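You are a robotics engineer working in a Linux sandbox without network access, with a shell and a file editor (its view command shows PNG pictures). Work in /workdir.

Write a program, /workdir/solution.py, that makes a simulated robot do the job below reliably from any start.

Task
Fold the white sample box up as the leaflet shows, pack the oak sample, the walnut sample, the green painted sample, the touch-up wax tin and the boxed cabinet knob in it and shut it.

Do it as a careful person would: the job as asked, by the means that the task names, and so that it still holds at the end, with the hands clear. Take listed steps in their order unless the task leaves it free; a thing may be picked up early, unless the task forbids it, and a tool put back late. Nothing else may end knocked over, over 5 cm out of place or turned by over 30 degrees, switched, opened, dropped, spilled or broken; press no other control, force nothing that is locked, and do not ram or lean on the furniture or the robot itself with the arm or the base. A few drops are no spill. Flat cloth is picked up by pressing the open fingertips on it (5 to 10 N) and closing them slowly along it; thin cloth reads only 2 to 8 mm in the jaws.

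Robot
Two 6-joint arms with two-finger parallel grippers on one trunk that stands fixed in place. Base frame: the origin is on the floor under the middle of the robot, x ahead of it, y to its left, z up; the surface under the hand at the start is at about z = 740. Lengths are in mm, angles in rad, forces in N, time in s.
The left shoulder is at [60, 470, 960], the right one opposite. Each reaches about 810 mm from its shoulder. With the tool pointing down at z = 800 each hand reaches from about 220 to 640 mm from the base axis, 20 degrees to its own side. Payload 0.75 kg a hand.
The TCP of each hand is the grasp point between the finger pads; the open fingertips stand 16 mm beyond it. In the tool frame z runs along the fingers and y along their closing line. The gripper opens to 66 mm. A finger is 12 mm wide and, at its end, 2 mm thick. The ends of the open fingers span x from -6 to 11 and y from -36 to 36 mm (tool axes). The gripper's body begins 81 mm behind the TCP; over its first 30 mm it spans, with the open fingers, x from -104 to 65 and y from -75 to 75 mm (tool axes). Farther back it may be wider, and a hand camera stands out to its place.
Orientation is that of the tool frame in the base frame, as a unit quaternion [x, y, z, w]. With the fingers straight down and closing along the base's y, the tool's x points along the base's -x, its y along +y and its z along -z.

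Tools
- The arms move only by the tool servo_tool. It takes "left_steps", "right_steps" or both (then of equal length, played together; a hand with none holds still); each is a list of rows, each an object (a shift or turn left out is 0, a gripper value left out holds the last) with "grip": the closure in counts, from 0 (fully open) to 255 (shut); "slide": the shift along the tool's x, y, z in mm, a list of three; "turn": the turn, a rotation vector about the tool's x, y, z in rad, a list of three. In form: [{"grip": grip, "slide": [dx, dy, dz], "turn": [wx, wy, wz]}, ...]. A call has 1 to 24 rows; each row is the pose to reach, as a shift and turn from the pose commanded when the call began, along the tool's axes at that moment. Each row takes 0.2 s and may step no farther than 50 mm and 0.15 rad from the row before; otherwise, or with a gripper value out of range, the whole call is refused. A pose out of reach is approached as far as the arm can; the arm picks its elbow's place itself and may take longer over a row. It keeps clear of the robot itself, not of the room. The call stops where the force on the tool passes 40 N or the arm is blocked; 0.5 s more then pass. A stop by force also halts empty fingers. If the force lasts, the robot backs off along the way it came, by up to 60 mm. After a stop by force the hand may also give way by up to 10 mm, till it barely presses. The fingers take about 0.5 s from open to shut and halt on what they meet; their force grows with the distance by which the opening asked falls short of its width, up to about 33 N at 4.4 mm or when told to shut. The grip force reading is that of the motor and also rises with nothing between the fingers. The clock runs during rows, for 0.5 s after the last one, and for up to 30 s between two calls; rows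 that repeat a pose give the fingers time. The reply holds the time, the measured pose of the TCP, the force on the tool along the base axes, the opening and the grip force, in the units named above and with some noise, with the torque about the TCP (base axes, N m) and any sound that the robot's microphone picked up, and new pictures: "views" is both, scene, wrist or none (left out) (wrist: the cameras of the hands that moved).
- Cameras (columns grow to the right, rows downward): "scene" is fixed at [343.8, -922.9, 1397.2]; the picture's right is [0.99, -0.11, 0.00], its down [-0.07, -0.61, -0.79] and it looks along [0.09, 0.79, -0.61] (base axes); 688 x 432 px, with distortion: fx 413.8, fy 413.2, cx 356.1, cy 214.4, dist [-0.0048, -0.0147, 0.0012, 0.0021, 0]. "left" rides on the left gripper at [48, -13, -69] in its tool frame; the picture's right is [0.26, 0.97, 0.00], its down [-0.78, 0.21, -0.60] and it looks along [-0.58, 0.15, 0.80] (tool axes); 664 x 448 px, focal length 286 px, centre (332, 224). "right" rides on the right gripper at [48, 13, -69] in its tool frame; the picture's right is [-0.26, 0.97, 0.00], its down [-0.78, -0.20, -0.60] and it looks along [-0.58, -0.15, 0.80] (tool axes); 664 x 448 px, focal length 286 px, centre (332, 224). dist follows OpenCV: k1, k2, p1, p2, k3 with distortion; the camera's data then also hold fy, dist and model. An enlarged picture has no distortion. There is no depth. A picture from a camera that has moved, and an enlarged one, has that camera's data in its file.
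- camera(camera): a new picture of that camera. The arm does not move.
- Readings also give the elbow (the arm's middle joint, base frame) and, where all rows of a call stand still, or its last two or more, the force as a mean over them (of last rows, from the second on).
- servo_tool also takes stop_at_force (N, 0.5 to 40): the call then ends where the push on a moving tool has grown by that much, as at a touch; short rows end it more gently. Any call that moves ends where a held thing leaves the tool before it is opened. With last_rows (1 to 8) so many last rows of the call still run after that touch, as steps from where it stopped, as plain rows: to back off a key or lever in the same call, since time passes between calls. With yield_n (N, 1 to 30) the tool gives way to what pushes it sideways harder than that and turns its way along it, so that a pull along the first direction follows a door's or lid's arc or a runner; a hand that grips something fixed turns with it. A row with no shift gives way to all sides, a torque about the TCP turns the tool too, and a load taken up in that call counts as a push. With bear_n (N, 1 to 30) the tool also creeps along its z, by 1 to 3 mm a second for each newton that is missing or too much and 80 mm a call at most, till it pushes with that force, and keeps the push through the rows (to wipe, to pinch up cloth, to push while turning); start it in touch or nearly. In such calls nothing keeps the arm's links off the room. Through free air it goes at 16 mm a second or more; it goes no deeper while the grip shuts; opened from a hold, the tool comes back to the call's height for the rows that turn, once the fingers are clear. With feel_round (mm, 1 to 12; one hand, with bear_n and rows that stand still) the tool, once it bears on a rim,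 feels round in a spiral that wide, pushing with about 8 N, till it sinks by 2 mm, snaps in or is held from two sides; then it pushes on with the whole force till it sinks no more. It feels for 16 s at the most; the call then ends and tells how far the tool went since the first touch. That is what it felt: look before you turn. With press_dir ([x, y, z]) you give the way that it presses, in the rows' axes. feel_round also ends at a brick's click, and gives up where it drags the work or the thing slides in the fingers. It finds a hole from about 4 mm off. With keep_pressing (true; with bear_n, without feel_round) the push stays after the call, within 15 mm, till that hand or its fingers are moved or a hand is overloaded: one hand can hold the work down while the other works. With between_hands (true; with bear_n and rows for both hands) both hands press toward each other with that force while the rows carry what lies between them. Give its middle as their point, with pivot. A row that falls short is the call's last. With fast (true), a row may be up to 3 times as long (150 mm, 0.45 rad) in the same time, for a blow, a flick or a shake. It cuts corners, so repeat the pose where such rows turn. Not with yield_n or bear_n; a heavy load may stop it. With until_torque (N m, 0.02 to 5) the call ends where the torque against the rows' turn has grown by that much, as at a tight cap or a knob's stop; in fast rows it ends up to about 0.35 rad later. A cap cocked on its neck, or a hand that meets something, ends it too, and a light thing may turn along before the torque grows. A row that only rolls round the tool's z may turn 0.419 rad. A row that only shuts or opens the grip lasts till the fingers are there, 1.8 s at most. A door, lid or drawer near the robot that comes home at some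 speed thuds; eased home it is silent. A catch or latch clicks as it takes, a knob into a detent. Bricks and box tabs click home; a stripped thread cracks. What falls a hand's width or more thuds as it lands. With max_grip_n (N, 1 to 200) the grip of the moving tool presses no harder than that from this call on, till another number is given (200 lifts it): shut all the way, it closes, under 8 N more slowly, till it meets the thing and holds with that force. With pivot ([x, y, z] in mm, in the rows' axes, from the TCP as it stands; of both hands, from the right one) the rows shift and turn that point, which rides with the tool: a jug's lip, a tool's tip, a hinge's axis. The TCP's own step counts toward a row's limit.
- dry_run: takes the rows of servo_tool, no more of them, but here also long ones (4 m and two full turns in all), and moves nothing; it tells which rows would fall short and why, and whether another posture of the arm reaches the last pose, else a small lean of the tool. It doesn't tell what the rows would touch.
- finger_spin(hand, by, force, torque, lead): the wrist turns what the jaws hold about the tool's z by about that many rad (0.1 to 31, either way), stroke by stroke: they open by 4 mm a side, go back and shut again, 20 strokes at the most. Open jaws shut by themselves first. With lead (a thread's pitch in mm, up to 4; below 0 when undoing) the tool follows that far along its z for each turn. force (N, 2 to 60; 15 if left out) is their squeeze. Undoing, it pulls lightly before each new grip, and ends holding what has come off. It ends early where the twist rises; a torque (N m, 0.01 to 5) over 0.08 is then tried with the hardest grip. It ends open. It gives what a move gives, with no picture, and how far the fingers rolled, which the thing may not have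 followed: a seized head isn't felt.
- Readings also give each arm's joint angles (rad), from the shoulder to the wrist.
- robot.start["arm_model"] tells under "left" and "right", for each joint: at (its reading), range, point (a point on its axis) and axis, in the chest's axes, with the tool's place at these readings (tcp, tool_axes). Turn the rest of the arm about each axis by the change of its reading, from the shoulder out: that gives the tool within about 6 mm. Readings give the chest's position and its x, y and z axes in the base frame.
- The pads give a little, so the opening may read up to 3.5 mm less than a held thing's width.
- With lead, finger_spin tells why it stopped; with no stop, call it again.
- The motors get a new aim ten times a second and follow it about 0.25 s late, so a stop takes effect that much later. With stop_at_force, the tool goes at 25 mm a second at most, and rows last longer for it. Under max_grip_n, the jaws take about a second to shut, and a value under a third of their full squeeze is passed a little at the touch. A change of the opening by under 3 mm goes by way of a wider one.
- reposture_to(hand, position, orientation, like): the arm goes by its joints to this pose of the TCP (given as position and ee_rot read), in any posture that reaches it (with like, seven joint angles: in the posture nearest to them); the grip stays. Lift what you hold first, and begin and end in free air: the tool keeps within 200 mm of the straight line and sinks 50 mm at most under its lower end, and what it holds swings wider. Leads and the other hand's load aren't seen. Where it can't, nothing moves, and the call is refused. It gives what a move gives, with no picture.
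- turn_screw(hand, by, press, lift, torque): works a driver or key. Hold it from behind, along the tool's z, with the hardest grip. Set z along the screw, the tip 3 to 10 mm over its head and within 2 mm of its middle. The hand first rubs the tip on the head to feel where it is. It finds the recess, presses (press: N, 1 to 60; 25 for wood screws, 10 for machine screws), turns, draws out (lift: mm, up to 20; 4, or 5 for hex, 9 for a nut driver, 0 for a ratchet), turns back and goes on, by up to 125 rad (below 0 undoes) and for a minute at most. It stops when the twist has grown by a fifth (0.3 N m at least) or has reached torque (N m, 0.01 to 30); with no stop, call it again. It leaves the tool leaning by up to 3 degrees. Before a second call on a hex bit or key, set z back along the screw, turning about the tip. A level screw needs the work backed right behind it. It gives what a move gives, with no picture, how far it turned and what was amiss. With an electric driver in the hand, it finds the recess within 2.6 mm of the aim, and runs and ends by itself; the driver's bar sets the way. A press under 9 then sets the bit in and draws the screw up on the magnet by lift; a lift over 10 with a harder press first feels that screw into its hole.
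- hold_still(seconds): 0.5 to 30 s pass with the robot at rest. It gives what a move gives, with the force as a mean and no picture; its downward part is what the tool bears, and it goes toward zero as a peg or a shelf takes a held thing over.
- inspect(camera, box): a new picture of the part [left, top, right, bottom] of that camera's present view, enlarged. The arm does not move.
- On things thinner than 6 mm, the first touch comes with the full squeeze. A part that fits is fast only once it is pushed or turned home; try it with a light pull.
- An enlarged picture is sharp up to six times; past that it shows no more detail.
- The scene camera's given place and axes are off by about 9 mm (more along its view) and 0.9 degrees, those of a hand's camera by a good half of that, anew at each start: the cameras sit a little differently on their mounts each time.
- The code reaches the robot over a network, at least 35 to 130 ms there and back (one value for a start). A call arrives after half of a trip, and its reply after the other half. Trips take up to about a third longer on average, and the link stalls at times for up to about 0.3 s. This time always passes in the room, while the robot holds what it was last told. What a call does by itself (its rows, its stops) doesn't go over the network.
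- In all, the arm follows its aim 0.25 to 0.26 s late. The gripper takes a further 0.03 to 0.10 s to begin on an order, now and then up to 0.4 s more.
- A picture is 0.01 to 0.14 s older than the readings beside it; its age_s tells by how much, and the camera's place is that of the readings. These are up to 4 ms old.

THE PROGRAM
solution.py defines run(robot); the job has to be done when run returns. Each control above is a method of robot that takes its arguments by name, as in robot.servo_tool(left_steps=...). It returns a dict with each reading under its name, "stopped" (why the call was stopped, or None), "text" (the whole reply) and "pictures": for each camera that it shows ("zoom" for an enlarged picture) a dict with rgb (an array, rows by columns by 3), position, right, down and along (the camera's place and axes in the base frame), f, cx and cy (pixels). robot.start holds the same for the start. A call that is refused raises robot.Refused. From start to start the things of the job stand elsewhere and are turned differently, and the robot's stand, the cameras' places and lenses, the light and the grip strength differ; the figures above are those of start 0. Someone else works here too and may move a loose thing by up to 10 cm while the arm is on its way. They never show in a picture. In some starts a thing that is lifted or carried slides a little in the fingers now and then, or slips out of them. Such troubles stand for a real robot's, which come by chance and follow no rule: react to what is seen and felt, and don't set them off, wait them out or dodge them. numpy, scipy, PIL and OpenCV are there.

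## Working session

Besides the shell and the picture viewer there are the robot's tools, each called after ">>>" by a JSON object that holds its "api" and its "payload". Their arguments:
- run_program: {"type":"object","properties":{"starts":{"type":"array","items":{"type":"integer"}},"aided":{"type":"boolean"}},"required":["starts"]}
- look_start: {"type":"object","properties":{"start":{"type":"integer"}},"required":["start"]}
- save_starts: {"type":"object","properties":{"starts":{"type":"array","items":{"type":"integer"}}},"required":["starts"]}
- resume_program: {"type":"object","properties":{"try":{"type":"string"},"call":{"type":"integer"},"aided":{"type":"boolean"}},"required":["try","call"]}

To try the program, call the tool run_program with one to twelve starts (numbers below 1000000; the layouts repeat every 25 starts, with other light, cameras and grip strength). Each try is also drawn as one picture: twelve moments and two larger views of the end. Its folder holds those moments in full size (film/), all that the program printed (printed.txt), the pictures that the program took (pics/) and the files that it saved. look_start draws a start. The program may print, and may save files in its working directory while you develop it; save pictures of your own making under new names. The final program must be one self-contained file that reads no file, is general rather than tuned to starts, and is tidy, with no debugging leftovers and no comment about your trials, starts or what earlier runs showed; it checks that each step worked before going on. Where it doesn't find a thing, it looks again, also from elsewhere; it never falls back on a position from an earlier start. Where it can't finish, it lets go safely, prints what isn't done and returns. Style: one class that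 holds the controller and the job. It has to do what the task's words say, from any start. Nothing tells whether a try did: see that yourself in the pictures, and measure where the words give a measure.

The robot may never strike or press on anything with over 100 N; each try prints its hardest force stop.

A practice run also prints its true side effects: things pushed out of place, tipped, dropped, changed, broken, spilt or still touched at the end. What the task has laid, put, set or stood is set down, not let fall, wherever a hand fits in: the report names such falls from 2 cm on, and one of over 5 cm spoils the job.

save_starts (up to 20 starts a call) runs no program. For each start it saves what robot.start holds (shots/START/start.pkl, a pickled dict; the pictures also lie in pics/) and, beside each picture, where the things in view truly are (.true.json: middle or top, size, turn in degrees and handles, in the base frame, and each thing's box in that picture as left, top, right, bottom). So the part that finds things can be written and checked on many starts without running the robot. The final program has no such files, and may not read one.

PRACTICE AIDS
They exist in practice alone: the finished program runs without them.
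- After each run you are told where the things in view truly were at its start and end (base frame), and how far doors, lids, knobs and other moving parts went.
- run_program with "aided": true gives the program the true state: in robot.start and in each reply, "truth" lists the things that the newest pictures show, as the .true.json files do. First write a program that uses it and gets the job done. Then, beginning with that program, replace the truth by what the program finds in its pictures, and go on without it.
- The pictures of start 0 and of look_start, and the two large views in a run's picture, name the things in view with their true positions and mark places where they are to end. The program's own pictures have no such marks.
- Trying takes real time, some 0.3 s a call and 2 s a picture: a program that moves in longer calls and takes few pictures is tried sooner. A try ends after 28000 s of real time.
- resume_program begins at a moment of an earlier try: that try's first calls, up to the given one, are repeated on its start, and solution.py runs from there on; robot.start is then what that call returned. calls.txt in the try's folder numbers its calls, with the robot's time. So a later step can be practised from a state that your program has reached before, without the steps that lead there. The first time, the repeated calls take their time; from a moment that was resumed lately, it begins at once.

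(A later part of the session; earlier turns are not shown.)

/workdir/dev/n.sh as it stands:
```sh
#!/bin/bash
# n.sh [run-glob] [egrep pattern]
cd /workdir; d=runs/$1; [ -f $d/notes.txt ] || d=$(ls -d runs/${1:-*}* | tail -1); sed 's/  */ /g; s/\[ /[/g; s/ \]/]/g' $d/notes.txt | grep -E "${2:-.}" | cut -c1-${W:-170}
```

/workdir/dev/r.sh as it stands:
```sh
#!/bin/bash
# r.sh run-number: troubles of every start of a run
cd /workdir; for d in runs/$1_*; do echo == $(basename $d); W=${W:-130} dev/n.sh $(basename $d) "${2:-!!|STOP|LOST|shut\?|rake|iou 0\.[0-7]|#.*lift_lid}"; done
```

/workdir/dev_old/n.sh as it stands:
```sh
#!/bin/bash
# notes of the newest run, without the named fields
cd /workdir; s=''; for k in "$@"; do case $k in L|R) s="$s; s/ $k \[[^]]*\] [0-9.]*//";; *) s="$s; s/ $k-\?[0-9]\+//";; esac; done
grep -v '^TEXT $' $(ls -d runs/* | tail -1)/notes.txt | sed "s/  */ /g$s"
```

>>> {"api": "run_program", "payload": {"starts": [62,63,64,65,66,67,68,55,56,50], "aided": true}}

```text
start 62: the program ran to its end; ended at 921 s after 451 calls; force stops 0; side effects: none; picture: runs/101_start62/film.png
truly, at the start (base frame, mm): white sample box middle [425.0, -78.0, 741.0], turned 0.0 degrees; oak sample middle [351.0, -407.0, 749.0], turned -47.0 degrees; white sample box inside top [425.0, -76.0, 743.0], turned 0.0 degrees; walnut sample middle [488.0, -432.0, 749.0], turned -68.0 degrees; green painted sample middle [614.0, -408.0, 749.0], turned 1.0 degrees; touch-up wax tin middle [694.0, 240.0, 750.0], turned 12.0 degrees; boxed cabinet knob middle [566.0, 328.0, 752.0], turned -91.0 degrees; white sample box left back ear middle [286.0, 41.0, 741.0], turned to 0.0 degrees (shut 90.0, open 0.0); white sample box left front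 ear middle [285.0, -194.0, 741.0], turned to -0.0 degrees (shut 90.0, open 0.0); white sample box inner wall middle [423.0, -258.0, 741.0], turned to -0.0 degrees (shut 90.0, open 0.0); white sample box wall top middle [424.0, -228.0, 741.0], turned to -0.0 degrees (shut 90.0, open 0.0); white sample box front wall middle [424.0, -197.0, 741.0], turned to -0.0 degrees (shut 90.0, open 0.0); white sample box left side middle [285.0, -77.0, 741.0], turned to 0.0 degrees (shut 90.0, open 0.0); white sample box left lid wing middle [297.0, 160.0, 741.0], turned to 0.0 degrees (shut 90.0, open 0.0); white sample box back wall middle [425.0, 42.0, 741.0], turned to -0.0 degrees (shut 90.0, open 0.0); white sample box lid middle [426.0, 156.0, 741.0], turned to 0.0 degrees (shut 90.0, open 0.0)
truly, at the end (base frame, mm): white sample box middle [381.0, -42.0, 741.0], turned -1.0 degrees; white sample box wall top middle [380.0, -131.0, 797.0], turned to 83.2 degrees (shut 90.0, open 0.0); white sample box front wall middle [380.0, -134.0, 769.0], turned to 89.5 degrees (shut 90.0, open 0.0); white sample box inner wall middle [380.0, -127.0, 770.0], turned to 96.0 degrees (shut 90.0, open 0.0); white sample box lid flap middle [380.0, -122.0, 767.0], turned to 85.5 degrees (shut 90.0, open 0.0); white sample box lid middle [381.0, -35.0, 793.0], turned to 94.3 degrees (shut 90.0, open 0.0); white sample box left back ear middle [300.0, 47.0, 768.0], turned to 89.6 degrees (shut 90.0, open 0.0); white sample box back wall middle [382.0, 50.0, 769.0], turned to 87.9 degrees (shut 90.0, open 0.0); white sample box left side middle [270.0, -41.0, 769.0], turned to 91.3 degrees (shut 90.0, open 0.0); white sample box left lid wing middle [277.0, -37.0, 772.0], turned to 97.7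 degrees (shut 90.0, open 0.0); white sample box right lid wing middle [484.0, -39.0, 772.0], turned to 100.4 degrees (shut 90.0, open 0.0); white sample box right side middle [492.0, -43.0, 769.0], turned to 90.1 degrees (shut 90.0, open 0.0)
truly, parts that move: white sample box left back ear turns from 90 (shut) to 0 (open) degrees: 0 at the start, -63.7 to 168.5 on the way, 89.6 at the end; white sample box left front ear turns from 90 (shut) to 0 (open) degrees: -0 at the start, -63.7 to 166.8 on the way, 89.6 at the end; white sample box inner wall turns from 90 (shut) to 0 (open) degrees: -0 at the start, -0 to 109.8 on the way, 96 at the end; white sample box wall top turns from 90 (shut) to 0 (open) degrees: -0 at the start, -0.2 to 98.2 on the way, 83.2 at the end; white sample box front wall turns from 90 (shut) to 0 (open) degrees: -0 at the start, -0.2 to 90.5 on the way, 89.5 at the end; white sample box left side turns from 90 (shut) to 0 (open) degrees: 0 at the start, 0 to 156.5 on the way, 91.3 at the end; white sample box left lid wing turns from 90 (shut) to 0 (open) degrees: 0 at the start, 0 to 167.8 on the way, 97.7 at the end; white sample box back wall turns from 90 (shut) to 0 (open) degrees: -0 at the start, -0.1 to 87.9 on the way, 87.9 at the end
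The box is folded up, packed and shut.

start 63: the program ran to its end; ended at 920 s after 463 calls; force stops 0; side effects: none; picture: runs/101_start63/film.png
truly, at the start (base frame, mm): white sample box middle [402.0, -26.0, 741.0], turned 0.0 degrees; oak sample middle [318.0, -321.0, 749.0], turned 34.0 degrees; white sample box inside top [402.0, -24.0, 743.0], turned 0.0 degrees; walnut sample middle [674.0, -273.0, 749.0], turned -25.0 degrees; green painted sample middle [477.0, -297.0, 749.0], turned 20.0 degrees; touch-up wax tin middle [463.0, 544.0, 750.0], turned -27.0 degrees; boxed cabinet knob middle [398.0, 433.0, 752.0], turned 70.0 degrees; white sample box lid middle [402.0, 208.0, 741.0], turned to 0.0 degrees (shut 90.0, open 0.0); white sample box left lid wing middle [274.0, 211.0, 741.0], turned to 0.0 degrees (shut 90.0, open 0.0); white sample box back wall middle [402.0, 94.0, 741.0], turned to -0.0 degrees (shut 90.0, open 0.0); white sample box lid flap middle [402.0, 317.0, 741.0], turned to 0.0 degrees (shut 90.0, open 0.0); white sample box left back ear middle [263.0, 92.0, 741.0], turned to 0.0 degrees (shut 90.0, open 0.0); white sample box left front ear middle [263.0, -143.0, 741.0], turned to -0.0 degrees (shut 90.0, open 0.0); white sample box front wall middle [402.0, -145.0, 741.0], turned to -0.0 degrees (shut 90.0, open 0.0); white sample box right lid wing middle [531.0, 211.0, 741.0], turned to 0.0 degrees (shut 90.0, open 0.0); white sample box wall top middle [402.0, -176.0, 741.0], turned to -0.0 degrees (shut 90.0, open 0.0)
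truly, at the end (base frame, mm): white sample box middle [389.0, -38.0, 741.0], turned -1.0 degrees; white sample box wall top middle [387.0, -126.0, 797.0], turned to 81.6 degrees (shut 90.0, open 0.0); white sample box left front ear middle [305.0, -125.0, 769.0], turned to 89.6 degrees (shut 90.0, open 0.0); white sample box front wall middle [387.0, -130.0, 769.0], turned to 89.5 degrees (shut 90.0, open 0.0); white sample box inner wall middle [387.0, -123.0, 770.0], turned to 97.5 degrees (shut 90.0, open 0.0); white sample box left back ear middle [309.0, 52.0, 769.0], turned to 89.6 degrees (shut 90.0, open 0.0); white sample box back wall middle [391.0, 55.0, 769.0], turned to 87.9 degrees (shut 90.0, open 0.0); white sample box lid middle [389.0, -31.0, 794.0], turned to 94.0 degrees (shut 90.0, open 0.0); white sample box left side middle [277.0, -35.0, 769.0], turned to 89.5 degrees (shut 90.0, open 0.0); white sample box left lid wing middle [284.0, -31.0, 772.0], turned to 95.1 degrees (shut 90.0, open 0.0); white sample box right side middle [501.0, -40.0, 769.0], turned to 90.0 degrees (shut 90.0, open 0.0)
truly, parts that move: white sample box lid turns from 90 (shut) to 0 (open) degrees: 0 at the start, -0.9 to 94 on the way, 94 at the end; white sample box left lid wing turns from 90 (shut) to 0 (open) degrees: 0 at the start, 0 to 163.3 on the way, 95.1 at the end; white sample box back wall turns from 90 (shut) to 0 (open) degrees: -0 at the start, -0.1 to 87.9 on the way, 87.9 at the end; white sample box lid flap turns from 90 (shut) to 0 (open) degrees: 0 at the start, 0 to 106.2 on the way, 85.9 at the end; white sample box left back ear turns from 90 (shut) to 0 (open) degrees: 0 at the start, -68.1 to 167 on the way, 89.6 at the end; white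 sample box left front ear turns from 90 (shut) to 0 (open) degrees: -0 at the start, -68.1 to 167 on the way, 89.6 at the end; white sample box front wall turns from 90 (shut) to 0 (open) degrees: -0 at the start, -0.2 to 90.6 on the way, 89.5 at the end; white sample box right lid wing turns from 90 (shut) to 0 (open) degrees: 0 at the start, 0 to 172 on the way, 100.8 at the end
The box is folded up, packed and shut.

start 64: the program ran to its end; ended at 1017 s after 484 calls; force stops 0; side effects: none; picture: runs/101_start64/film.png
truly, at the start (base frame, mm): white sample box middle [382.0, -88.0, 741.0], turned 10.0 degrees; oak sample middle [288.0, -404.0, 749.0], turned 15.0 degrees; white sample box inside top [381.0, -86.0, 743.0], turned 10.0 degrees; walnut sample middle [493.0, -361.0, 749.0], turned -33.0 degrees; green painted sample middle [526.0, -499.0, 749.0], turned -56.0 degrees; touch-up wax tin middle [503.0, 512.0, 750.0], turned 65.0 degrees; boxed cabinet knob middle [552.0, 293.0, 752.0], turned -156.0 degrees; white sample box back wall middle [360.0, 30.0, 741.0], turned to -0.0 degrees (shut 90.0, open 0.0); white sample box lid middle [340.0, 142.0, 741.0], turned to 0.0 degrees (shut 90.0, open 0.0); white sample box wall top middle [408.0, -235.0, 741.0], turned to -0.0 degrees (shut 90.0, open 0.0); white sample box left back ear middle [224.0, 3.0, 741.0], turned to 0.0 degrees (shut 90.0, open 0.0); white sample box front wall middle [403.0, -205.0, 741.0], turned to -0.0 degrees (shut 90.0, open 0.0); white sample box inner wall middle [414.0, -265.0, 741.0], turned to -0.0 degrees (shut 90.0, open 0.0); white sample box left front ear middle [266.0, -228.0, 741.0], turned to -0.0 degrees (shut 90.0,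 open 0.0); white sample box left lid wing middle [213.0, 122.0, 741.0], turned to 0.0 degrees (shut 90.0, open 0.0); white sample box right back ear middle [498.0, 53.0, 741.0], turned to 0.0 degrees (shut 90.0, open 0.0)
truly, at the end (base frame, mm): white sample box middle [390.0, -38.0, 741.0], turned -1.0 degrees; white sample box wall top middle [389.0, -126.0, 797.0], turned to 82.7 degrees (shut 90.0, open 0.0); white sample box left front ear middle [307.0, -125.0, 769.0], turned to 89.6 degrees (shut 90.0, open 0.0); white sample box front wall middle [389.0, -129.0, 769.0], turned to 89.5 degrees (shut 90.0, open 0.0); white sample box inner wall middle [389.0, -122.0, 770.0], turned to 96.5 degrees (shut 90.0, open 0.0); white sample box lid flap middle [389.0, -118.0, 769.0], turned to 86.3 degrees (shut 90.0, open 0.0); white sample box left back ear middle [309.0, 52.0, 769.0], turned to 89.6 degrees (shut 90.0, open 0.0); white sample box back wall middle [391.0, 55.0, 769.0], turned to 87.8 degrees (shut 90.0, open 0.0); white sample box lid middle [390.0, -30.0, 794.0], turned to 93.5 degrees (shut 90.0, open 0.0); white sample box left lid wing middle [285.0, -32.0, 773.0], turned to 95.7 degrees (shut 90.0, open 0.0); white sample box left side middle [279.0, -36.0, 769.0], turned to 89.5 degrees (shut 90.0, open 0.0); white sample box right lid wing middle [493.0, -34.0, 773.0], turned to 100.6 degrees (shut 90.0, open 0.0); white sample box right side middle [502.0, -39.0, 769.0], turned to 90.0 degrees (shut 90.0, open 0.0)
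truly, parts that move: white sample box back wall turns from 90 (shut) to 0 (open) degrees: -0 at the start, -0.1 to 87.8 on the way, 87.8 at the end; white sample box lid turns from 90 (shut) to 0 (open) degrees: 0 at the start, -0.8 to 93.5 on the way, 93.5 at the end; white sample box wall top turns from 90 (shut) to 0 (open) degrees: -0 at the start, -0 to 98.2 on the way, 82.7 at the end; white sample box left back ear turns from 90 (shut) to 0 (open) degrees: 0 at the start, -64.8 to 167 on the way, 89.6 at the end; white sample box front wall turns from 90 (shut) to 0 (open) degrees: -0 at the start, -0.2 to 90.5 on the way, 89.5 at the end; white sample box inner wall turns from 90 (shut) to 0 (open) degrees: -0 at the start, -0 to 106.7 on the way, 96.5 at the end; white sample box left front ear turns from 90 (shut) to 0 (open) degrees: -0 at the start, -64.9 to 166.2 on the way, 89.6 at the end; white sample box left lid wing turns from 90 (shut) to 0 (open) degrees: 0 at the start, 0 to 164.1 on the way, 95.7 at the end
The box is folded up, packed and shut.

start 65: the program ran to its end; ended at 1053 s after 499 calls; force stops 1, the hardest at 40 N; side effects: none; picture: runs/101_start65/film.png
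truly, at the start (base frame, mm): white sample box middle [461.0, -72.0, 741.0], turned 13.0 degrees; oak sample middle [525.0, -503.0, 749.0], turned 125.0 degrees; white sample box inside top [461.0, -71.0, 743.0], turned 13.0 degrees; walnut sample middle [600.0, -340.0, 749.0], turned 106.0 degrees; green painted sample middle [427.0, -425.0, 749.0], turned -171.0 degrees; touch-up wax tin middle [659.0, 429.0, 750.0], turned -150.0 degrees; boxed cabinet knob middle [707.0, 219.0, 752.0], turned 6.0 degrees; white sample box left back ear middle [299.0, 10.0, 741.0], turned to 0.0 degrees (shut 90.0, open 0.0); white sample box left lid wing middle [281.0, 128.0, 741.0], turned to 0.0 degrees (shut 90.0, open 0.0); white sample box back wall middle [434.0, 44.0, 741.0], turned to -0.0 degrees (shut 90.0, open 0.0); white sample box lid middle [407.0, 154.0, 741.0], turned to 0.0 degrees (shut 90.0, open 0.0); white sample box left front ear middle [353.0, -219.0, 741.0], turned to -0.0 degrees (shut 90.0, open 0.0); white sample box inner wall middle [503.0, -248.0, 741.0], turned to -0.0 degrees (shut 90.0, open 0.0); white sample box wall top middle [496.0, -219.0, 741.0], turned to -0.0 degrees (shut 90.0, open 0.0); white sample box front wall middle [489.0, -189.0, 741.0], turned to -0.0 degrees (shut 90.0, open 0.0); white sample box left side middle [326.0, -105.0, 741.0], turned to 0.0 degrees (shut 90.0, open 0.0)
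truly, at the end (base frame, mm): white sample box middle [391.0, -28.0, 741.0], turned 0.0 degrees; white sample box wall top middle [390.0, -117.0, 797.0], turned to 83.5 degrees (shut 90.0, open 0.0); white sample box front wall middle [390.0, -120.0, 769.0], turned to 89.5 degrees (shut 90.0, open 0.0); white sample box inner wall middle [390.0, -113.0, 770.0], turned to 95.7 degrees (shut 90.0, open 0.0); white sample box left back ear middle [309.0, 61.0, 769.0], turned to 89.5 degrees (shut 90.0, open 0.0); white sample box back wall middle [392.0, 64.0, 769.0], turned to 88.4 degrees (shut 90.0, open 0.0); white sample box lid middle [391.0, -22.0, 793.0], turned to 93.8 degrees (shut 90.0, open 0.0); white sample box left side middle [279.0, -27.0, 769.0], turned to 89.5 degrees (shut 90.0, open 0.0); white sample box left lid wing middle [286.0, -24.0, 772.0], turned to 96.5 degrees (shut 90.0, open 0.0)
truly, parts that move: white sample box left back ear turns from 90 (shut) to 0 (open) degrees: 0 at the start, -78.2 to 167 on the way, 89.5 at the end; white sample box left lid wing turns from 90 (shut) to 0 (open) degrees: 0 at the start, 0 to 165.9 on the way, 96.5 at the end; white sample box back wall turns from 90 (shut) to 0 (open) degrees: -0 at the start, -0.1 to 88.5 on the way, 88.4 at the end; white sample box lid turns from 90 (shut) to 0 (open) degrees: 0 at the start, -1.1 to 93.8 on the way, 93.8 at the end; white sample box left front ear turns from 90 (shut) to 0 (open) degrees: -0 at the start, -72.7 to 168.1 on the way, 89.6 at the end; white sample box inner wall turns from 90 (shut) to 0 (open) degrees: -0 at the start, -0 to 109.8 on the way, 95.7 at the end; white sample box wall top turns from 90 (shut) to 0 (open) degrees: -0 at the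 start, -0.1 to 98.2 on the way, 83.5 at the end; white sample box front wall turns from 90 (shut) to 0 (open) degrees: -0 at the start, -0.2 to 90.5 on the way, 89.5 at the end
The box is folded up, packed and shut.

start 66: the program ran to its end; ended at 971 s after 490 calls; force stops 0; side effects: none; picture: runs/101_start66/film.png
truly, at the start (base frame, mm): white sample box middle [455.0, -94.0, 741.0], turned 30.0 degrees; oak sample middle [572.0, -361.0, 749.0], turned 32.0 degrees; white sample box inside top [454.0, -93.0, 743.0], turned 30.0 degrees; walnut sample middle [397.0, -351.0, 749.0], turned 77.0 degrees; green painted sample middle [446.0, -503.0, 749.0], turned -88.0 degrees; touch-up wax tin middle [279.0, 353.0, 750.0], turned 133.0 degrees; boxed cabinet knob middle [618.0, 354.0, 752.0], turned 75.0 degrees; white sample box back wall middle [394.0, 9.0, 741.0], turned to -0.0 degrees (shut 90.0, open 0.0); white sample box lid middle [337.0, 107.0, 741.0], turned to 0.0 degrees (shut 90.0, open 0.0); white sample box left back ear middle [275.0, -63.0, 741.0], turned to 0.0 degrees (shut 90.0, open 0.0); white sample box left lid wing middle [224.0, 45.0, 741.0], turned to 0.0 degrees (shut 90.0, open 0.0); white sample box right lid wing middle [446.0, 175.0, 741.0], turned to 0.0 degrees (shut 90.0, open 0.0); white sample box right back ear middle [515.0, 78.0, 741.0], turned to 0.0 degrees (shut 90.0, open 0.0); white sample box lid flap middle [281.0, 202.0, 741.0], turned to 0.0 degrees (shut 90.0, open 0.0); white sample box left side middle [334.0, -164.0, 741.0], turned to 0.0 degrees (shut 90.0, open 0.0); white sample box left front ear middle [394.0, -266.0, 741.0], turned to -0.0 degrees (shut 90.0,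 open 0.0)
truly, at the end (base frame, mm): white sample box middle [380.0, -33.0, 741.0], turned 0.0 degrees; white sample box wall top middle [379.0, -121.0, 797.0], turned to 82.9 degrees (shut 90.0, open 0.0); white sample box front wall middle [379.0, -125.0, 769.0], turned to 89.5 degrees (shut 90.0, open 0.0); white sample box inner wall middle [379.0, -118.0, 770.0], turned to 96.3 degrees (shut 90.0, open 0.0); white sample box lid flap middle [379.0, -113.0, 768.0], turned to 85.9 degrees (shut 90.0, open 0.0); white sample box left back ear middle [298.0, 56.0, 769.0], turned to 89.5 degrees (shut 90.0, open 0.0); white sample box back wall middle [381.0, 60.0, 769.0], turned to 87.8 degrees (shut 90.0, open 0.0); white sample box lid middle [380.0, -26.0, 794.0], turned to 93.9 degrees (shut 90.0, open 0.0); white sample box left side middle [268.0, -32.0, 769.0], turned to 89.9 degrees (shut 90.0, open 0.0); white sample box left lid wing middle [275.0, -28.0, 772.0], turned to 96.4 degrees (shut 90.0, open 0.0); white sample box right side middle [491.0, -34.0, 769.0], turned to 90.1 degrees (shut 90.0, open 0.0)
truly, parts that move: white sample box back wall turns from 90 (shut) to 0 (open) degrees: -0 at the start, -0.1 to 87.8 on the way, 87.8 at the end; white sample box lid turns from 90 (shut) to 0 (open) degrees: 0 at the start, -1.2 to 93.9 on the way, 93.9 at the end; white sample box left back ear turns from 90 (shut) to 0 (open) degrees: 0 at the start, -72.2 to 171.5 on the way, 89.5 at the end; white sample box left lid wing turns from 90 (shut) to 0 (open) degrees: 0 at the start, 0 to 165.6 on the way, 96.4 at the end; white sample box right lid wing turns from 90 (shut) to 0 (open) degrees: 0 at the start, 0 to 172 on the way, 100.7 at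 the end; white sample box right back ear turns from 90 (shut) to 0 (open) degrees: 0 at the start, -73.9 to 165 on the way, 89.5 at the end; white sample box lid flap turns from 90 (shut) to 0 (open) degrees: 0 at the start, 0 to 109.8 on the way, 85.9 at the end; white sample box left side turns from 90 (shut) to 0 (open) degrees: 0 at the start, 0 to 159.2 on the way, 89.9 at the end
The box is folded up, packed and shut.

start 67: the program ran to its end; ended at 879 s after 442 calls; force stops 0; side effects: none; picture: runs/101_start67/film.png
truly, at the start (base frame, mm): white sample box middle [408.0, -51.0, 741.0], turned -19.0 degrees; oak sample middle [525.0, -420.0, 749.0], turned -124.0 degrees; white sample box inside top [409.0, -49.0, 743.0], turned -19.0 degrees; walnut sample middle [501.0, -296.0, 749.0], turned 166.0 degrees; green painted sample middle [601.0, -270.0, 749.0], turned -52.0 degrees; touch-up wax tin middle [472.0, 409.0, 750.0], turned -44.0 degrees; boxed cabinet knob middle [633.0, 386.0, 752.0], turned 159.0 degrees; white sample box right front ear middle [503.0, -207.0, 741.0], turned to -0.0 degrees (shut 90.0, open 0.0); white sample box left back ear middle [314.0, 105.0, 741.0], turned to 0.0 degrees (shut 90.0, open 0.0); white sample box left lid wing middle [362.0, 214.0, 741.0], turned to 0.0 degrees (shut 90.0, open 0.0); white sample box inner wall middle [351.0, -222.0, 741.0], turned to -0.0 degrees (shut 90.0, open 0.0); white sample box wall top middle [361.0, -193.0, 741.0], turned to -0.0 degrees (shut 90.0, open 0.0); white sample box back wall middle [446.0, 62.0, 741.0], turned to -0.0 degrees (shut 90.0, open 0.0); white sample box left side middle [277.0, -7.0, 741.0], turned to 0.0 degrees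 (shut 90.0, open 0.0); white sample box front wall middle [370.0, -164.0, 741.0], turned to -0.0 degrees (shut 90.0, open 0.0); white sample box lid middle [483.0, 170.0, 741.0], turned to 0.0 degrees (shut 90.0, open 0.0)
truly, at the end (base frame, mm): white sample box middle [379.0, -32.0, 741.0], turned 1.0 degrees; white sample box wall top middle [381.0, -121.0, 797.0], turned to 82.7 degrees (shut 90.0, open 0.0); white sample box left front ear middle [298.0, -122.0, 769.0], turned to 89.6 degrees (shut 90.0, open 0.0); white sample box front wall middle [381.0, -124.0, 769.0], turned to 89.5 degrees (shut 90.0, open 0.0); white sample box inner wall middle [381.0, -117.0, 770.0], turned to 96.5 degrees (shut 90.0, open 0.0); white sample box lid flap middle [380.0, -112.0, 771.0], turned to 86.9 degrees (shut 90.0, open 0.0); white sample box back wall middle [378.0, 61.0, 769.0], turned to 87.8 degrees (shut 90.0, open 0.0); white sample box left back ear middle [296.0, 55.0, 769.0], turned to 89.8 degrees (shut 90.0, open 0.0); white sample box lid middle [379.0, -25.0, 795.0], turned to 92.9 degrees (shut 90.0, open 0.0); white sample box left lid wing middle [274.0, -30.0, 774.0], turned to 95.7 degrees (shut 90.0, open 0.0); white sample box left side middle [267.0, -34.0, 769.0], turned to 89.4 degrees (shut 90.0, open 0.0)
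truly, parts that move: white sample box right front ear turns from 90 (shut) to 0 (open) degrees: -0 at the start, -40.3 to 159.9 on the way, 89.6 at the end; white sample box left back ear turns from 90 (shut) to 0 (open) degrees: 0 at the start, -74.5 to 166.8 on the way, 89.8 at the end; white sample box left lid wing turns from 90 (shut) to 0 (open) degrees: 0 at the start, 0 to 164.5 on the way, 95.7 at the end; white sample box inner wall turns from 90 (shut) to 0 (open) degrees: -0 at the start, -0 to 109.9 on the way, 96.5 at the end; white sample box wall top turns from 90 (shut) to 0 (open) degrees: -0 at the start, -0 to 98.1 on the way, 82.7 at the end; white sample box back wall turns from 90 (shut) to 0 (open) degrees: -0 at the start, -0.2 to 87.8 on the way, 87.8 at the end; white sample box left side turns from 90 (shut) to 0 (open) degrees: 0 at the start, 0 to 159.9 on the way, 89.4 at the end; white sample box front wall turns from 90 (shut) to 0 (open) degrees: -0 at the start, -0.2 to 90.5 on the way, 89.5 at the end
The box is folded up, packed and shut.

start 68: the program ran to its end; ended at 917 s after 469 calls; force stops 0; side effects: none; picture: runs/101_start68/film.png
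truly, at the start (base frame, mm): white sample box middle [454.0, -109.0, 741.0], turned -6.0 degrees; oak sample middle [593.0, -393.0, 749.0], turned -142.0 degrees; white sample box inside top [454.0, -107.0, 743.0], turned -6.0 degrees; walnut sample middle [392.0, -411.0, 749.0], turned -68.0 degrees; green painted sample middle [673.0, -285.0, 749.0], turned -159.0 degrees; touch-up wax tin middle [630.0, 294.0, 750.0], turned -61.0 degrees; boxed cabinet knob middle [525.0, 314.0, 752.0], turned -11.0 degrees; white sample box inner wall middle [436.0, -288.0, 741.0], turned to -0.0 degrees (shut 90.0, open 0.0); white sample box wall top middle [439.0, -258.0, 741.0], turned to -0.0 degrees (shut 90.0, open 0.0); white sample box front wall middle [442.0, -227.0, 741.0], turned to -0.0 degrees (shut 90.0, open 0.0); white sample box left back ear middle [327.0, 22.0, 741.0], turned to 0.0 degrees (shut 90.0, open 0.0); white sample box left lid wing middle [350.0, 140.0, 741.0], turned to 0.0 degrees (shut 90.0, open 0.0); white sample box left front ear middle [304.0, -212.0, 741.0], turned to -0.0 degrees (shut 90.0, open 0.0); white sample box back wall middle [466.0, 10.0, 741.0], turned to -0.0 degrees (shut 90.0, open 0.0); white sample box lid middle [477.0, 123.0, 741.0], turned to 0.0 degrees (shut 90.0, open 0.0); white sample box right front ear middle [581.0, -239.0, 741.0], turned to -0.0 degrees (shut 90.0, open 0.0)
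truly, at the end (base frame, mm): white sample box middle [386.0, -45.0, 741.0], turned -1.0 degrees; white sample box wall top middle [385.0, -133.0, 797.0], turned to 82.7 degrees (shut 90.0, open 0.0); white sample box left front ear middle [303.0, -132.0, 769.0], turned to 89.6 degrees (shut 90.0, open 0.0); white sample box front wall middle [385.0, -137.0, 769.0], turned to 89.5 degrees (shut 90.0, open 0.0); white sample box inner wall middle [385.0, -130.0, 770.0], turned to 96.5 degrees (shut 90.0, open 0.0); white sample box lid flap middle [385.0, -125.0, 768.0], turned to 86.0 degrees (shut 90.0, open 0.0); white sample box lid middle [386.0, -38.0, 794.0], turned to 93.9 degrees (shut 90.0, open 0.0); white sample box left back ear middle [305.0, 44.0, 769.0], turned to 89.5 degrees (shut 90.0, open 0.0); white sample box left side middle [274.0, -44.0, 769.0], turned to 89.6 degrees (shut 90.0, open 0.0); white sample box left lid wing middle [281.0, -40.0, 772.0], turned to 95.8 degrees (shut 90.0, open 0.0); white sample box back wall middle [387.0, 48.0, 769.0], turned to 87.8 degrees (shut 90.0, open 0.0); white sample box right lid wing middle [489.0, -42.0, 772.0], turned to 100.3 degrees (shut 90.0, open 0.0); white sample box right side middle [497.0, -46.0, 769.0], turned to 90.5 degrees (shut 90.0, open 0.0)
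truly, parts that move: white sample box inner wall turns from 90 (shut) to 0 (open) degrees: -0 at the start, -0 to 110.1 on the way, 96.5 at the end; white sample box wall top turns from 90 (shut) to 0 (open) degrees: -0 at the start, -0 to 98.4 on the way, 82.7 at the end; white sample box front wall turns from 90 (shut) to 0 (open) degrees: -0 at the start, -0.2 to 90.5 on the way, 89.5 at the end; white sample box left back ear turns from 90 (shut) to 0 (open) degrees: 0 at the start, -66.9 to 167.9 on the way, 89.5 at the end; white sample box left lid wing turns from 90 (shut) to 0 (open) degrees: 0 at the start, 0 to 164.3 on the way, 95.8 at the end; white sample box left front ear turns from 90 (shut) to 0 (open) degrees: -0 at the start, -66.9 to 166.5 on the way, 89.6 at the end; white sample box back wall turns from 90 (shut) to 0 (open) degrees: -0 at the start, -0.3 to 87.9 on the way, 87.8 at the end; white sample box lid turns from 90 (shut) to 0 (open) degrees: 0 at the start, -1.2 to 93.9 on the way, 93.9 at the end
The box is folded up, packed and shut.

start 55: the program ran to its end; ended at 1106 s after 544 calls; force stops 0; side effects: none; picture: runs/101_start55/film.png
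truly, at the start (base frame, mm): white sample box middle [453.0, 41.0, 741.0], turned 163.0 degrees; oak sample middle [627.0, -210.0, 749.0], turned 13.0 degrees; white sample box inside top [453.0, 39.0, 743.0], turned 163.0 degrees; walnut sample middle [501.0, -486.0, 749.0], turned -36.0 degrees; green painted sample middle [593.0, -365.0, 749.0], turned -147.0 degrees; touch-up wax tin middle [450.0, 522.0, 750.0], turned -88.0 degrees; boxed cabinet knob middle [530.0, 310.0, 752.0], turned 160.0 degrees; white sample box right front ear middle [355.0, 194.0, 741.0], turned to -0.0 degrees (shut 90.0, open 0.0); white sample box front wall middle [488.0, 155.0, 741.0], turned to -0.0 degrees (shut 90.0, open 0.0); white sample box right side middle [320.0, 82.0, 741.0], turned to 0.0 degrees (shut 90.0, open 0.0); white sample box wall top middle [497.0, 184.0, 741.0], turned to -0.0 degrees (shut 90.0, open 0.0); white sample box inner wall middle [506.0, 213.0, 741.0], turned to -0.0 degrees (shut 90.0, open 0.0); white sample box lid middle [385.0, -182.0, 741.0], turned to 0.0 degrees (shut 90.0, open 0.0); white sample box lid flap middle [352.0, -287.0, 741.0], turned to 0.0 degrees (shut 90.0, open 0.0); white sample box right back ear middle [286.0, -31.0, 741.0], turned to 0.0 degrees (shut 90.0, open 0.0); white sample box back wall middle [418.0, -73.0, 741.0], turned to -0.0 degrees (shut 90.0, open 0.0)
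truly, at the end (base frame, mm): white sample box middle [400.0, 11.0, 741.0], turned -180.0 degrees; white sample box wall top middle [399.0, 100.0, 797.0], turned to 83.1 degrees (shut 90.0, open 0.0); white sample box front wall middle [399.0, 103.0, 769.0], turned to 89.5 degrees (shut 90.0, open 0.0); white sample box inner wall middle [400.0, 96.0, 770.0], turned to 96.1 degrees (shut 90.0, open 0.0); white sample box lid flap middle [400.0, 91.0, 769.0], turned to 86.4 degrees (shut 90.0, open 0.0); white sample box right back ear middle [317.0, -78.0, 769.0], turned to 89.5 degrees (shut 90.0, open 0.0); white sample box back wall middle [400.0, -82.0, 769.0], turned to 87.9 degrees (shut 90.0, open 0.0); white sample box lid middle [400.0, 4.0, 794.0], turned to 93.5 degrees (shut 90.0, open 0.0); white sample box right side middle [288.0, 11.0, 769.0], turned to 89.5 degrees (shut 90.0, open 0.0); white sample box right lid wing middle [295.0, 7.0, 773.0], turned to 95.2 degrees (shut 90.0, open 0.0)
truly, parts that move: white sample box right front ear turns from 90 (shut) to 0 (open) degrees: -0 at the start, -69 to 166.4 on the way, 89.6 at the end; white sample box front wall turns from 90 (shut) to 0 (open) degrees: -0 at the start, -0.2 to 90.5 on the way, 89.5 at the end; white sample box right side turns from 90 (shut) to 0 (open) degrees: 0 at the start, 0 to 158.1 on the way, 89.5 at the end; white sample box wall top turns from 90 (shut) to 0 (open) degrees: -0 at the start, -0.3 to 98.2 on the way, 83.1 at the end; white sample box inner wall turns from 90 (shut) to 0 (open) degrees: -0 at the start, -0 to 109.8 on the way, 96.1 at the end; white sample box lid turns from 90 (shut) to 0 (open) degrees: 0 at the start, -1.2 to 93.5 on the way,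 93.5 at the end; white sample box lid flap turns from 90 (shut) to 0 (open) degrees: 0 at the start, 0 to 107 on the way, 86.4 at the end; white sample box right back ear turns from 90 (shut) to 0 (open) degrees: 0 at the start, -68.9 to 165.2 on the way, 89.5 at the end
The box is folded up, packed and shut.

start 56: the program ran to its end; ended at 906 s after 446 calls; force stops 0; side effects: none; picture: runs/101_start56/film.png
truly, at the start (base frame, mm): white sample box middle [349.0, -25.0, 741.0], turned 5.0 degrees; oak sample middle [557.0, -333.0, 749.0], turned 174.0 degrees; white sample box inside top [349.0, -23.0, 743.0], turned 5.0 degrees; walnut sample middle [365.0, -435.0, 749.0], turned -66.0 degrees; green painted sample middle [448.0, -309.0, 749.0], turned 4.0 degrees; touch-up wax tin middle [400.0, 491.0, 750.0], turned 14.0 degrees; boxed cabinet knob middle [678.0, 232.0, 752.0], turned -8.0 degrees; white sample box inner wall middle [365.0, -205.0, 741.0], turned to -0.0 degrees (shut 90.0, open 0.0); white sample box wall top middle [362.0, -175.0, 741.0], turned to -0.0 degrees (shut 90.0, open 0.0); white sample box front wall middle [360.0, -144.0, 741.0], turned to -0.0 degrees (shut 90.0, open 0.0); white sample box right front ear middle [498.0, -130.0, 741.0], turned to -0.0 degrees (shut 90.0, open 0.0); white sample box left front ear middle [221.0, -154.0, 741.0], turned to -0.0 degrees (shut 90.0, open 0.0); white sample box back wall middle [339.0, 94.0, 741.0], turned to -0.0 degrees (shut 90.0, open 0.0); white sample box left back ear middle [201.0, 80.0, 741.0], turned to 0.0 degrees (shut 90.0, open 0.0); white sample box left side middle [211.0, -37.0, 741.0], turned to 0.0 degrees (shut 90.0, open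 0.0); white sample box lid middle [329.0, 207.0, 741.0], turned to 0.0 degrees (shut 90.0, open 0.0)
truly, at the end (base frame, mm): white sample box middle [385.0, -36.0, 741.0], turned 0.0 degrees; white sample box wall top middle [385.0, -125.0, 797.0], turned to 81.7 degrees (shut 90.0, open 0.0); white sample box front wall middle [385.0, -128.0, 769.0], turned to 89.5 degrees (shut 90.0, open 0.0); white sample box inner wall middle [385.0, -121.0, 770.0], turned to 97.5 degrees (shut 90.0, open 0.0); white sample box lid flap middle [385.0, -117.0, 770.0], turned to 86.7 degrees (shut 90.0, open 0.0); white sample box left back ear middle [302.0, 52.0, 769.0], turned to 89.8 degrees (shut 90.0, open 0.0); white sample box back wall middle [385.0, 56.0, 769.0], turned to 87.8 degrees (shut 90.0, open 0.0); white sample box lid middle [385.0, -29.0, 795.0], turned to 93.2 degrees (shut 90.0, open 0.0); white sample box left lid wing middle [280.0, -33.0, 773.0], turned to 95.3 degrees (shut 90.0, open 0.0); white sample box left side middle [273.0, -37.0, 769.0], turned to 89.4 degrees (shut 90.0, open 0.0); white sample box right side middle [496.0, -36.0, 769.0], turned to 91.3 degrees (shut 90.0, open 0.0)
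truly, parts that move: white sample box inner wall turns from 90 (shut) to 0 (open) degrees: -0 at the start, -0 to 111.5 on the way, 97.5 at the end; white sample box wall top turns from 90 (shut) to 0 (open) degrees: -0 at the start, -0 to 97.6 on the way, 81.7 at the end; white sample box front wall turns from 90 (shut) to 0 (open) degrees: -0 at the start, -0.2 to 90.5 on the way, 89.5 at the end; white sample box right front ear turns from 90 (shut) to 0 (open) degrees: -0 at the start, -78 to 162.9 on the way, 89.6 at the end; white sample box left front ear turns from 90 (shut) to 0 (open) degrees: -0 at the start, -70.2 to 166.8 on the way, 89.6 at the end; white sample box back wall turns from 90 (shut) to 0 (open) degrees: -0 at the start, -0.1 to 87.8 on the way, 87.8 at the end; white sample box left back ear turns from 90 (shut) to 0 (open) degrees: 0 at the start, -70.2 to 168.7 on the way, 89.8 at the end; white sample box left side turns from 90 (shut) to 0 (open) degrees: 0 at the start, 0 to 158.5 on the way, 89.4 at the end
The box is folded up, packed and shut.

start 50: the program ran to its end; ended at 963 s after 465 calls; force stops 0; side effects: none; picture: runs/101_start50/film.png
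truly, at the start (base frame, mm): white sample box middle [401.0, -156.0, 741.0], turned -12.0 degrees; oak sample middle [684.0, -341.0, 749.0], turned -151.0 degrees; white sample box inside top [401.0, -154.0, 743.0], turned -12.0 degrees; walnut sample middle [493.0, -543.0, 749.0], turned 98.0 degrees; green painted sample middle [526.0, -393.0, 749.0], turned 59.0 degrees; touch-up wax tin middle [610.0, 271.0, 750.0], turned 142.0 degrees; boxed cabinet knob middle [528.0, 390.0, 752.0], turned -104.0 degrees; white sample box front wall middle [376.0, -272.0, 741.0], turned to -0.0 degrees (shut 90.0, open 0.0); white sample box wall top middle [369.0, -303.0, 741.0], turned to -0.0 degrees (shut 90.0, open 0.0); white sample box inner wall middle [363.0, -332.0, 741.0], turned to -0.0 degrees (shut 90.0, open 0.0); white sample box right front ear middle [512.0, -300.0, 741.0], turned to -0.0 degrees (shut 90.0, open 0.0); white sample box left front ear middle [240.0, -241.0, 741.0], turned to -0.0 degrees (shut 90.0, open 0.0); white sample box right side middle [537.0, -185.0, 741.0], turned to 0.0 degrees (shut 90.0, open 0.0); white sample box left side middle [265.0, -126.0, 741.0], turned to 0.0 degrees (shut 90.0, open 0.0); white sample box back wall middle [426.0, -39.0, 741.0], turned to -0.0 degrees (shut 90.0, open 0.0); white sample box right back ear middle [561.0, -70.0, 741.0], turned to 0.0 degrees (shut 90.0, open 0.0)
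truly, at the end (base frame, mm): white sample box middle [383.0, -35.0, 741.0], turned 0.0 degrees; white sample box wall top middle [382.0, -124.0, 797.0], turned to 82.8 degrees (shut 90.0, open 0.0); white sample box left front ear middle [300.0, -123.0, 769.0], turned to 89.6 degrees (shut 90.0, open 0.0); white sample box front wall middle [382.0, -127.0, 769.0], turned to 89.5 degrees (shut 90.0, open 0.0); white sample box inner wall middle [382.0, -120.0, 770.0], turned to 96.4 degrees (shut 90.0, open 0.0); white sample box lid flap middle [382.0, -115.0, 768.0], turned to 86.0 degrees (shut 90.0, open 0.0); white sample box left back ear middle [301.0, 54.0, 769.0], turned to 89.8 degrees (shut 90.0, open 0.0); white sample box back wall middle [383.0, 57.0, 769.0], turned to 87.8 degrees (shut 90.0, open 0.0); white sample box lid middle [383.0, -28.0, 794.0], turned to 93.9 degrees (shut 90.0, open 0.0); white sample box left side middle [271.0, -34.0, 769.0], turned to 89.6 degrees (shut 90.0, open 0.0); white sample box left lid wing middle [278.0, -30.0, 772.0], turned to 95.8 degrees (shut 90.0, open 0.0); white sample box right side middle [494.0, -36.0, 769.0], turned to 89.7 degrees (shut 90.0, open 0.0)
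truly, parts that move: white sample box front wall turns from 90 (shut) to 0 (open) degrees: -0 at the start, -0.2 to 90.5 on the way, 89.5 at the end; white sample box wall top turns from 90 (shut) to 0 (open) degrees: -0 at the start, -0.1 to 98.2 on the way, 82.8 at the end; white sample box inner wall turns from 90 (shut) to 0 (open) degrees: -0 at the start, -0 to 109.6 on the way, 96.4 at the end; white sample box right front ear turns from 90 (shut) to 0 (open) degrees: -0 at the start, -70.9 to 162.3 on the way, 89.6 at the end; white sample box left front ear turns from 90 (shut) to 0 (open) degrees: -0 at the start, -70.1 to 166.8 on the way, 89.6 at the end; white sample box right side turns from 90 (shut) to 0 (open) degrees: 0 at the start, 0 to 158.9 on the way, 89.7 at the end; white sample box left side turns from 90 (shut) to 0 (open) degrees: 0 at the start, 0 to 158.5 on the way, 89.6 at the end; white sample box back wall turns from 90 (shut) to 0 (open) degrees: -0 at the start, -0.1 to 87.9 on the way, 87.8 at the end
The box is folded up, packed and shut.
```

```bash
cd /workdir; dev/r.sh 101 '!! [^n]|STOP|LOST|rake|iou 0\.[0-7]|pretuck|#.* shut ' | sed 's/box [0-9-]* [0-9-]* [0-9.-]* err//; s/[0-9]*\///g'
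```

```text
== 101_start50
t701 STOP a move ended early: stopped in row 4 (right hand): the held thing left the tool; the commanded pose is now the measured 
t701 !! packing the walnut sample a move ended early: stopped in row 4 (right hand): the held thing left the tool; the commanded p
t934 #27 pretuck  1.5 -0.1 -0.8 BW86 LID69 FLAP58
t948 #28 shut  2.9 -3.1 0.2 BW88 LID94 FLAP86
t957 #29 shut  2.9 -3.1 0.2 BW88 LID94 FLAP86
== 101_start55
t181 v17 held boxe iou 0.63 29070 jaws 42.9 tilt 5 dz -9 h 91
t796 STOP a move ended early: stopped in row 4 (right hand): the held thing left the tool; the commanded pose is now the measured 
t796 !! packing the oak sample a move ended early: stopped in row 4 (right hand): the held thing left the tool; the commanded pose
t1077 #29 pretuck  -1.4 0.2 0.0 BW85 LID68 FLAP58
t1090 #30 shut  -0.1 0.8 -0.7 BW88 LID93 FLAP87
t1099 #31 shut  -0.1 0.8 -0.7 BW88 LID94 FLAP86
== 101_start56
t878 #28 pretuck  -1.8 -1.7 -0.2 LBE90 BW85 LID68 FLAP58
t892 #29 shut  -0.8 -3.1 0.5 RBE90 BW88 LID93 FLAP87
t900 #30 shut  -0.8 -3.1 0.5 RBE90 BW88 LID93 FLAP87
== 101_start62
t892 #28 pretuck  4.4 6.1 -0.3 BW86 LID68 FLAP58
t906 #29 shut  4.4 3.8 0.9 LBE90 BW88 LID93 FLAP87
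t915 #30 shut  4.4 3.8 0.9 LBE90 BW88 LID94 FLAP86
== 101_start63
t892 #28 pretuck  1.3 0.1 0.5 LBE89 RBE90 BW85 LID68 FLAP58
t906 #29 shut  2.3 -2.2 1.2 LBE90 RBE90 BW88 LID93 FLAP86
t914 #30 shut  2.3 -2.2 1.2 LBE90 RBE90 BW88 LID94 FLAP86
== 101_start64
t727 STOP a move ended early: stopped in row 4 (right hand): the held thing left the tool; the commanded pose is now the measured 
t727 !! packing the oak sample a move ended early: stopped in row 4 (right hand): the held thing left the tool; the commanded pose
t988 #27 pretuck  -0.2 2.5 0.1 BW85 LID69 FLAP57
t1002 #28 shut  1.1 0.9 0.6 BW88 LID93 FLAP87
t1010 #29 shut  1.1 0.9 0.6 BW88 LID94 FLAP86
== 101_start65
t225 STOP a move ended early: stopped in row 12 (right hand): the force on the tool passed its limit at 40 N (the readings are fro
t225 !! folding the near side a move ended early: stopped in row 12 (right hand): the force on the tool passed its limit at 40 N (
t1024 #32 pretuck  3.3 -4.9 -1.3 LBE89 BW85 LID70 FLAP61
t1038 #33 shut  4.3 -9.6 -0.1 BW88 LID93 FLAP87
t1046 #34 shut  4.3 -9.6 -0.1 BW88 LID94 FLAP86
== 101_start66
t943 #26 pretuck  3.1 -2.8 -0.4 LBE91 BW85 LID69 FLAP60
t956 #27 shut  5.1 -6.8 0.8 LBE90 BW88 LID94 FLAP86
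t965 #28 shut  5.1 -6.8 0.8 LBE90 BW88 LID94 FLAP86
== 101_start67
t852 #26 pretuck  2.3 -6.2 -0.3 BW85 LID67 FLAP58
t865 #27 shut  3.6 -7.9 0.4 BW88 LID92 FLAP87
t873 #28 shut  3.6 -7.9 0.4 BW88 LID93 FLAP87
== 101_start68
t720 v65 held touc iou 0.55 10395 jaws 49.6 tilt 1 dz -4 h 87
t740 v70 held touc iou 0.57 10500 jaws 49.6 tilt 1 dz -4 h 87
t888 #28 pretuck  0.4 2.6 0.1 RBE91 BW85 LID69 FLAP59
t902 #29 shut  1.7 0.6 1.0 LBE90 BW88 LID94 FLAP86
t910 #30 shut  1.7 0.6 1.0 LBE90 BW88 LID94 FLAP86
```

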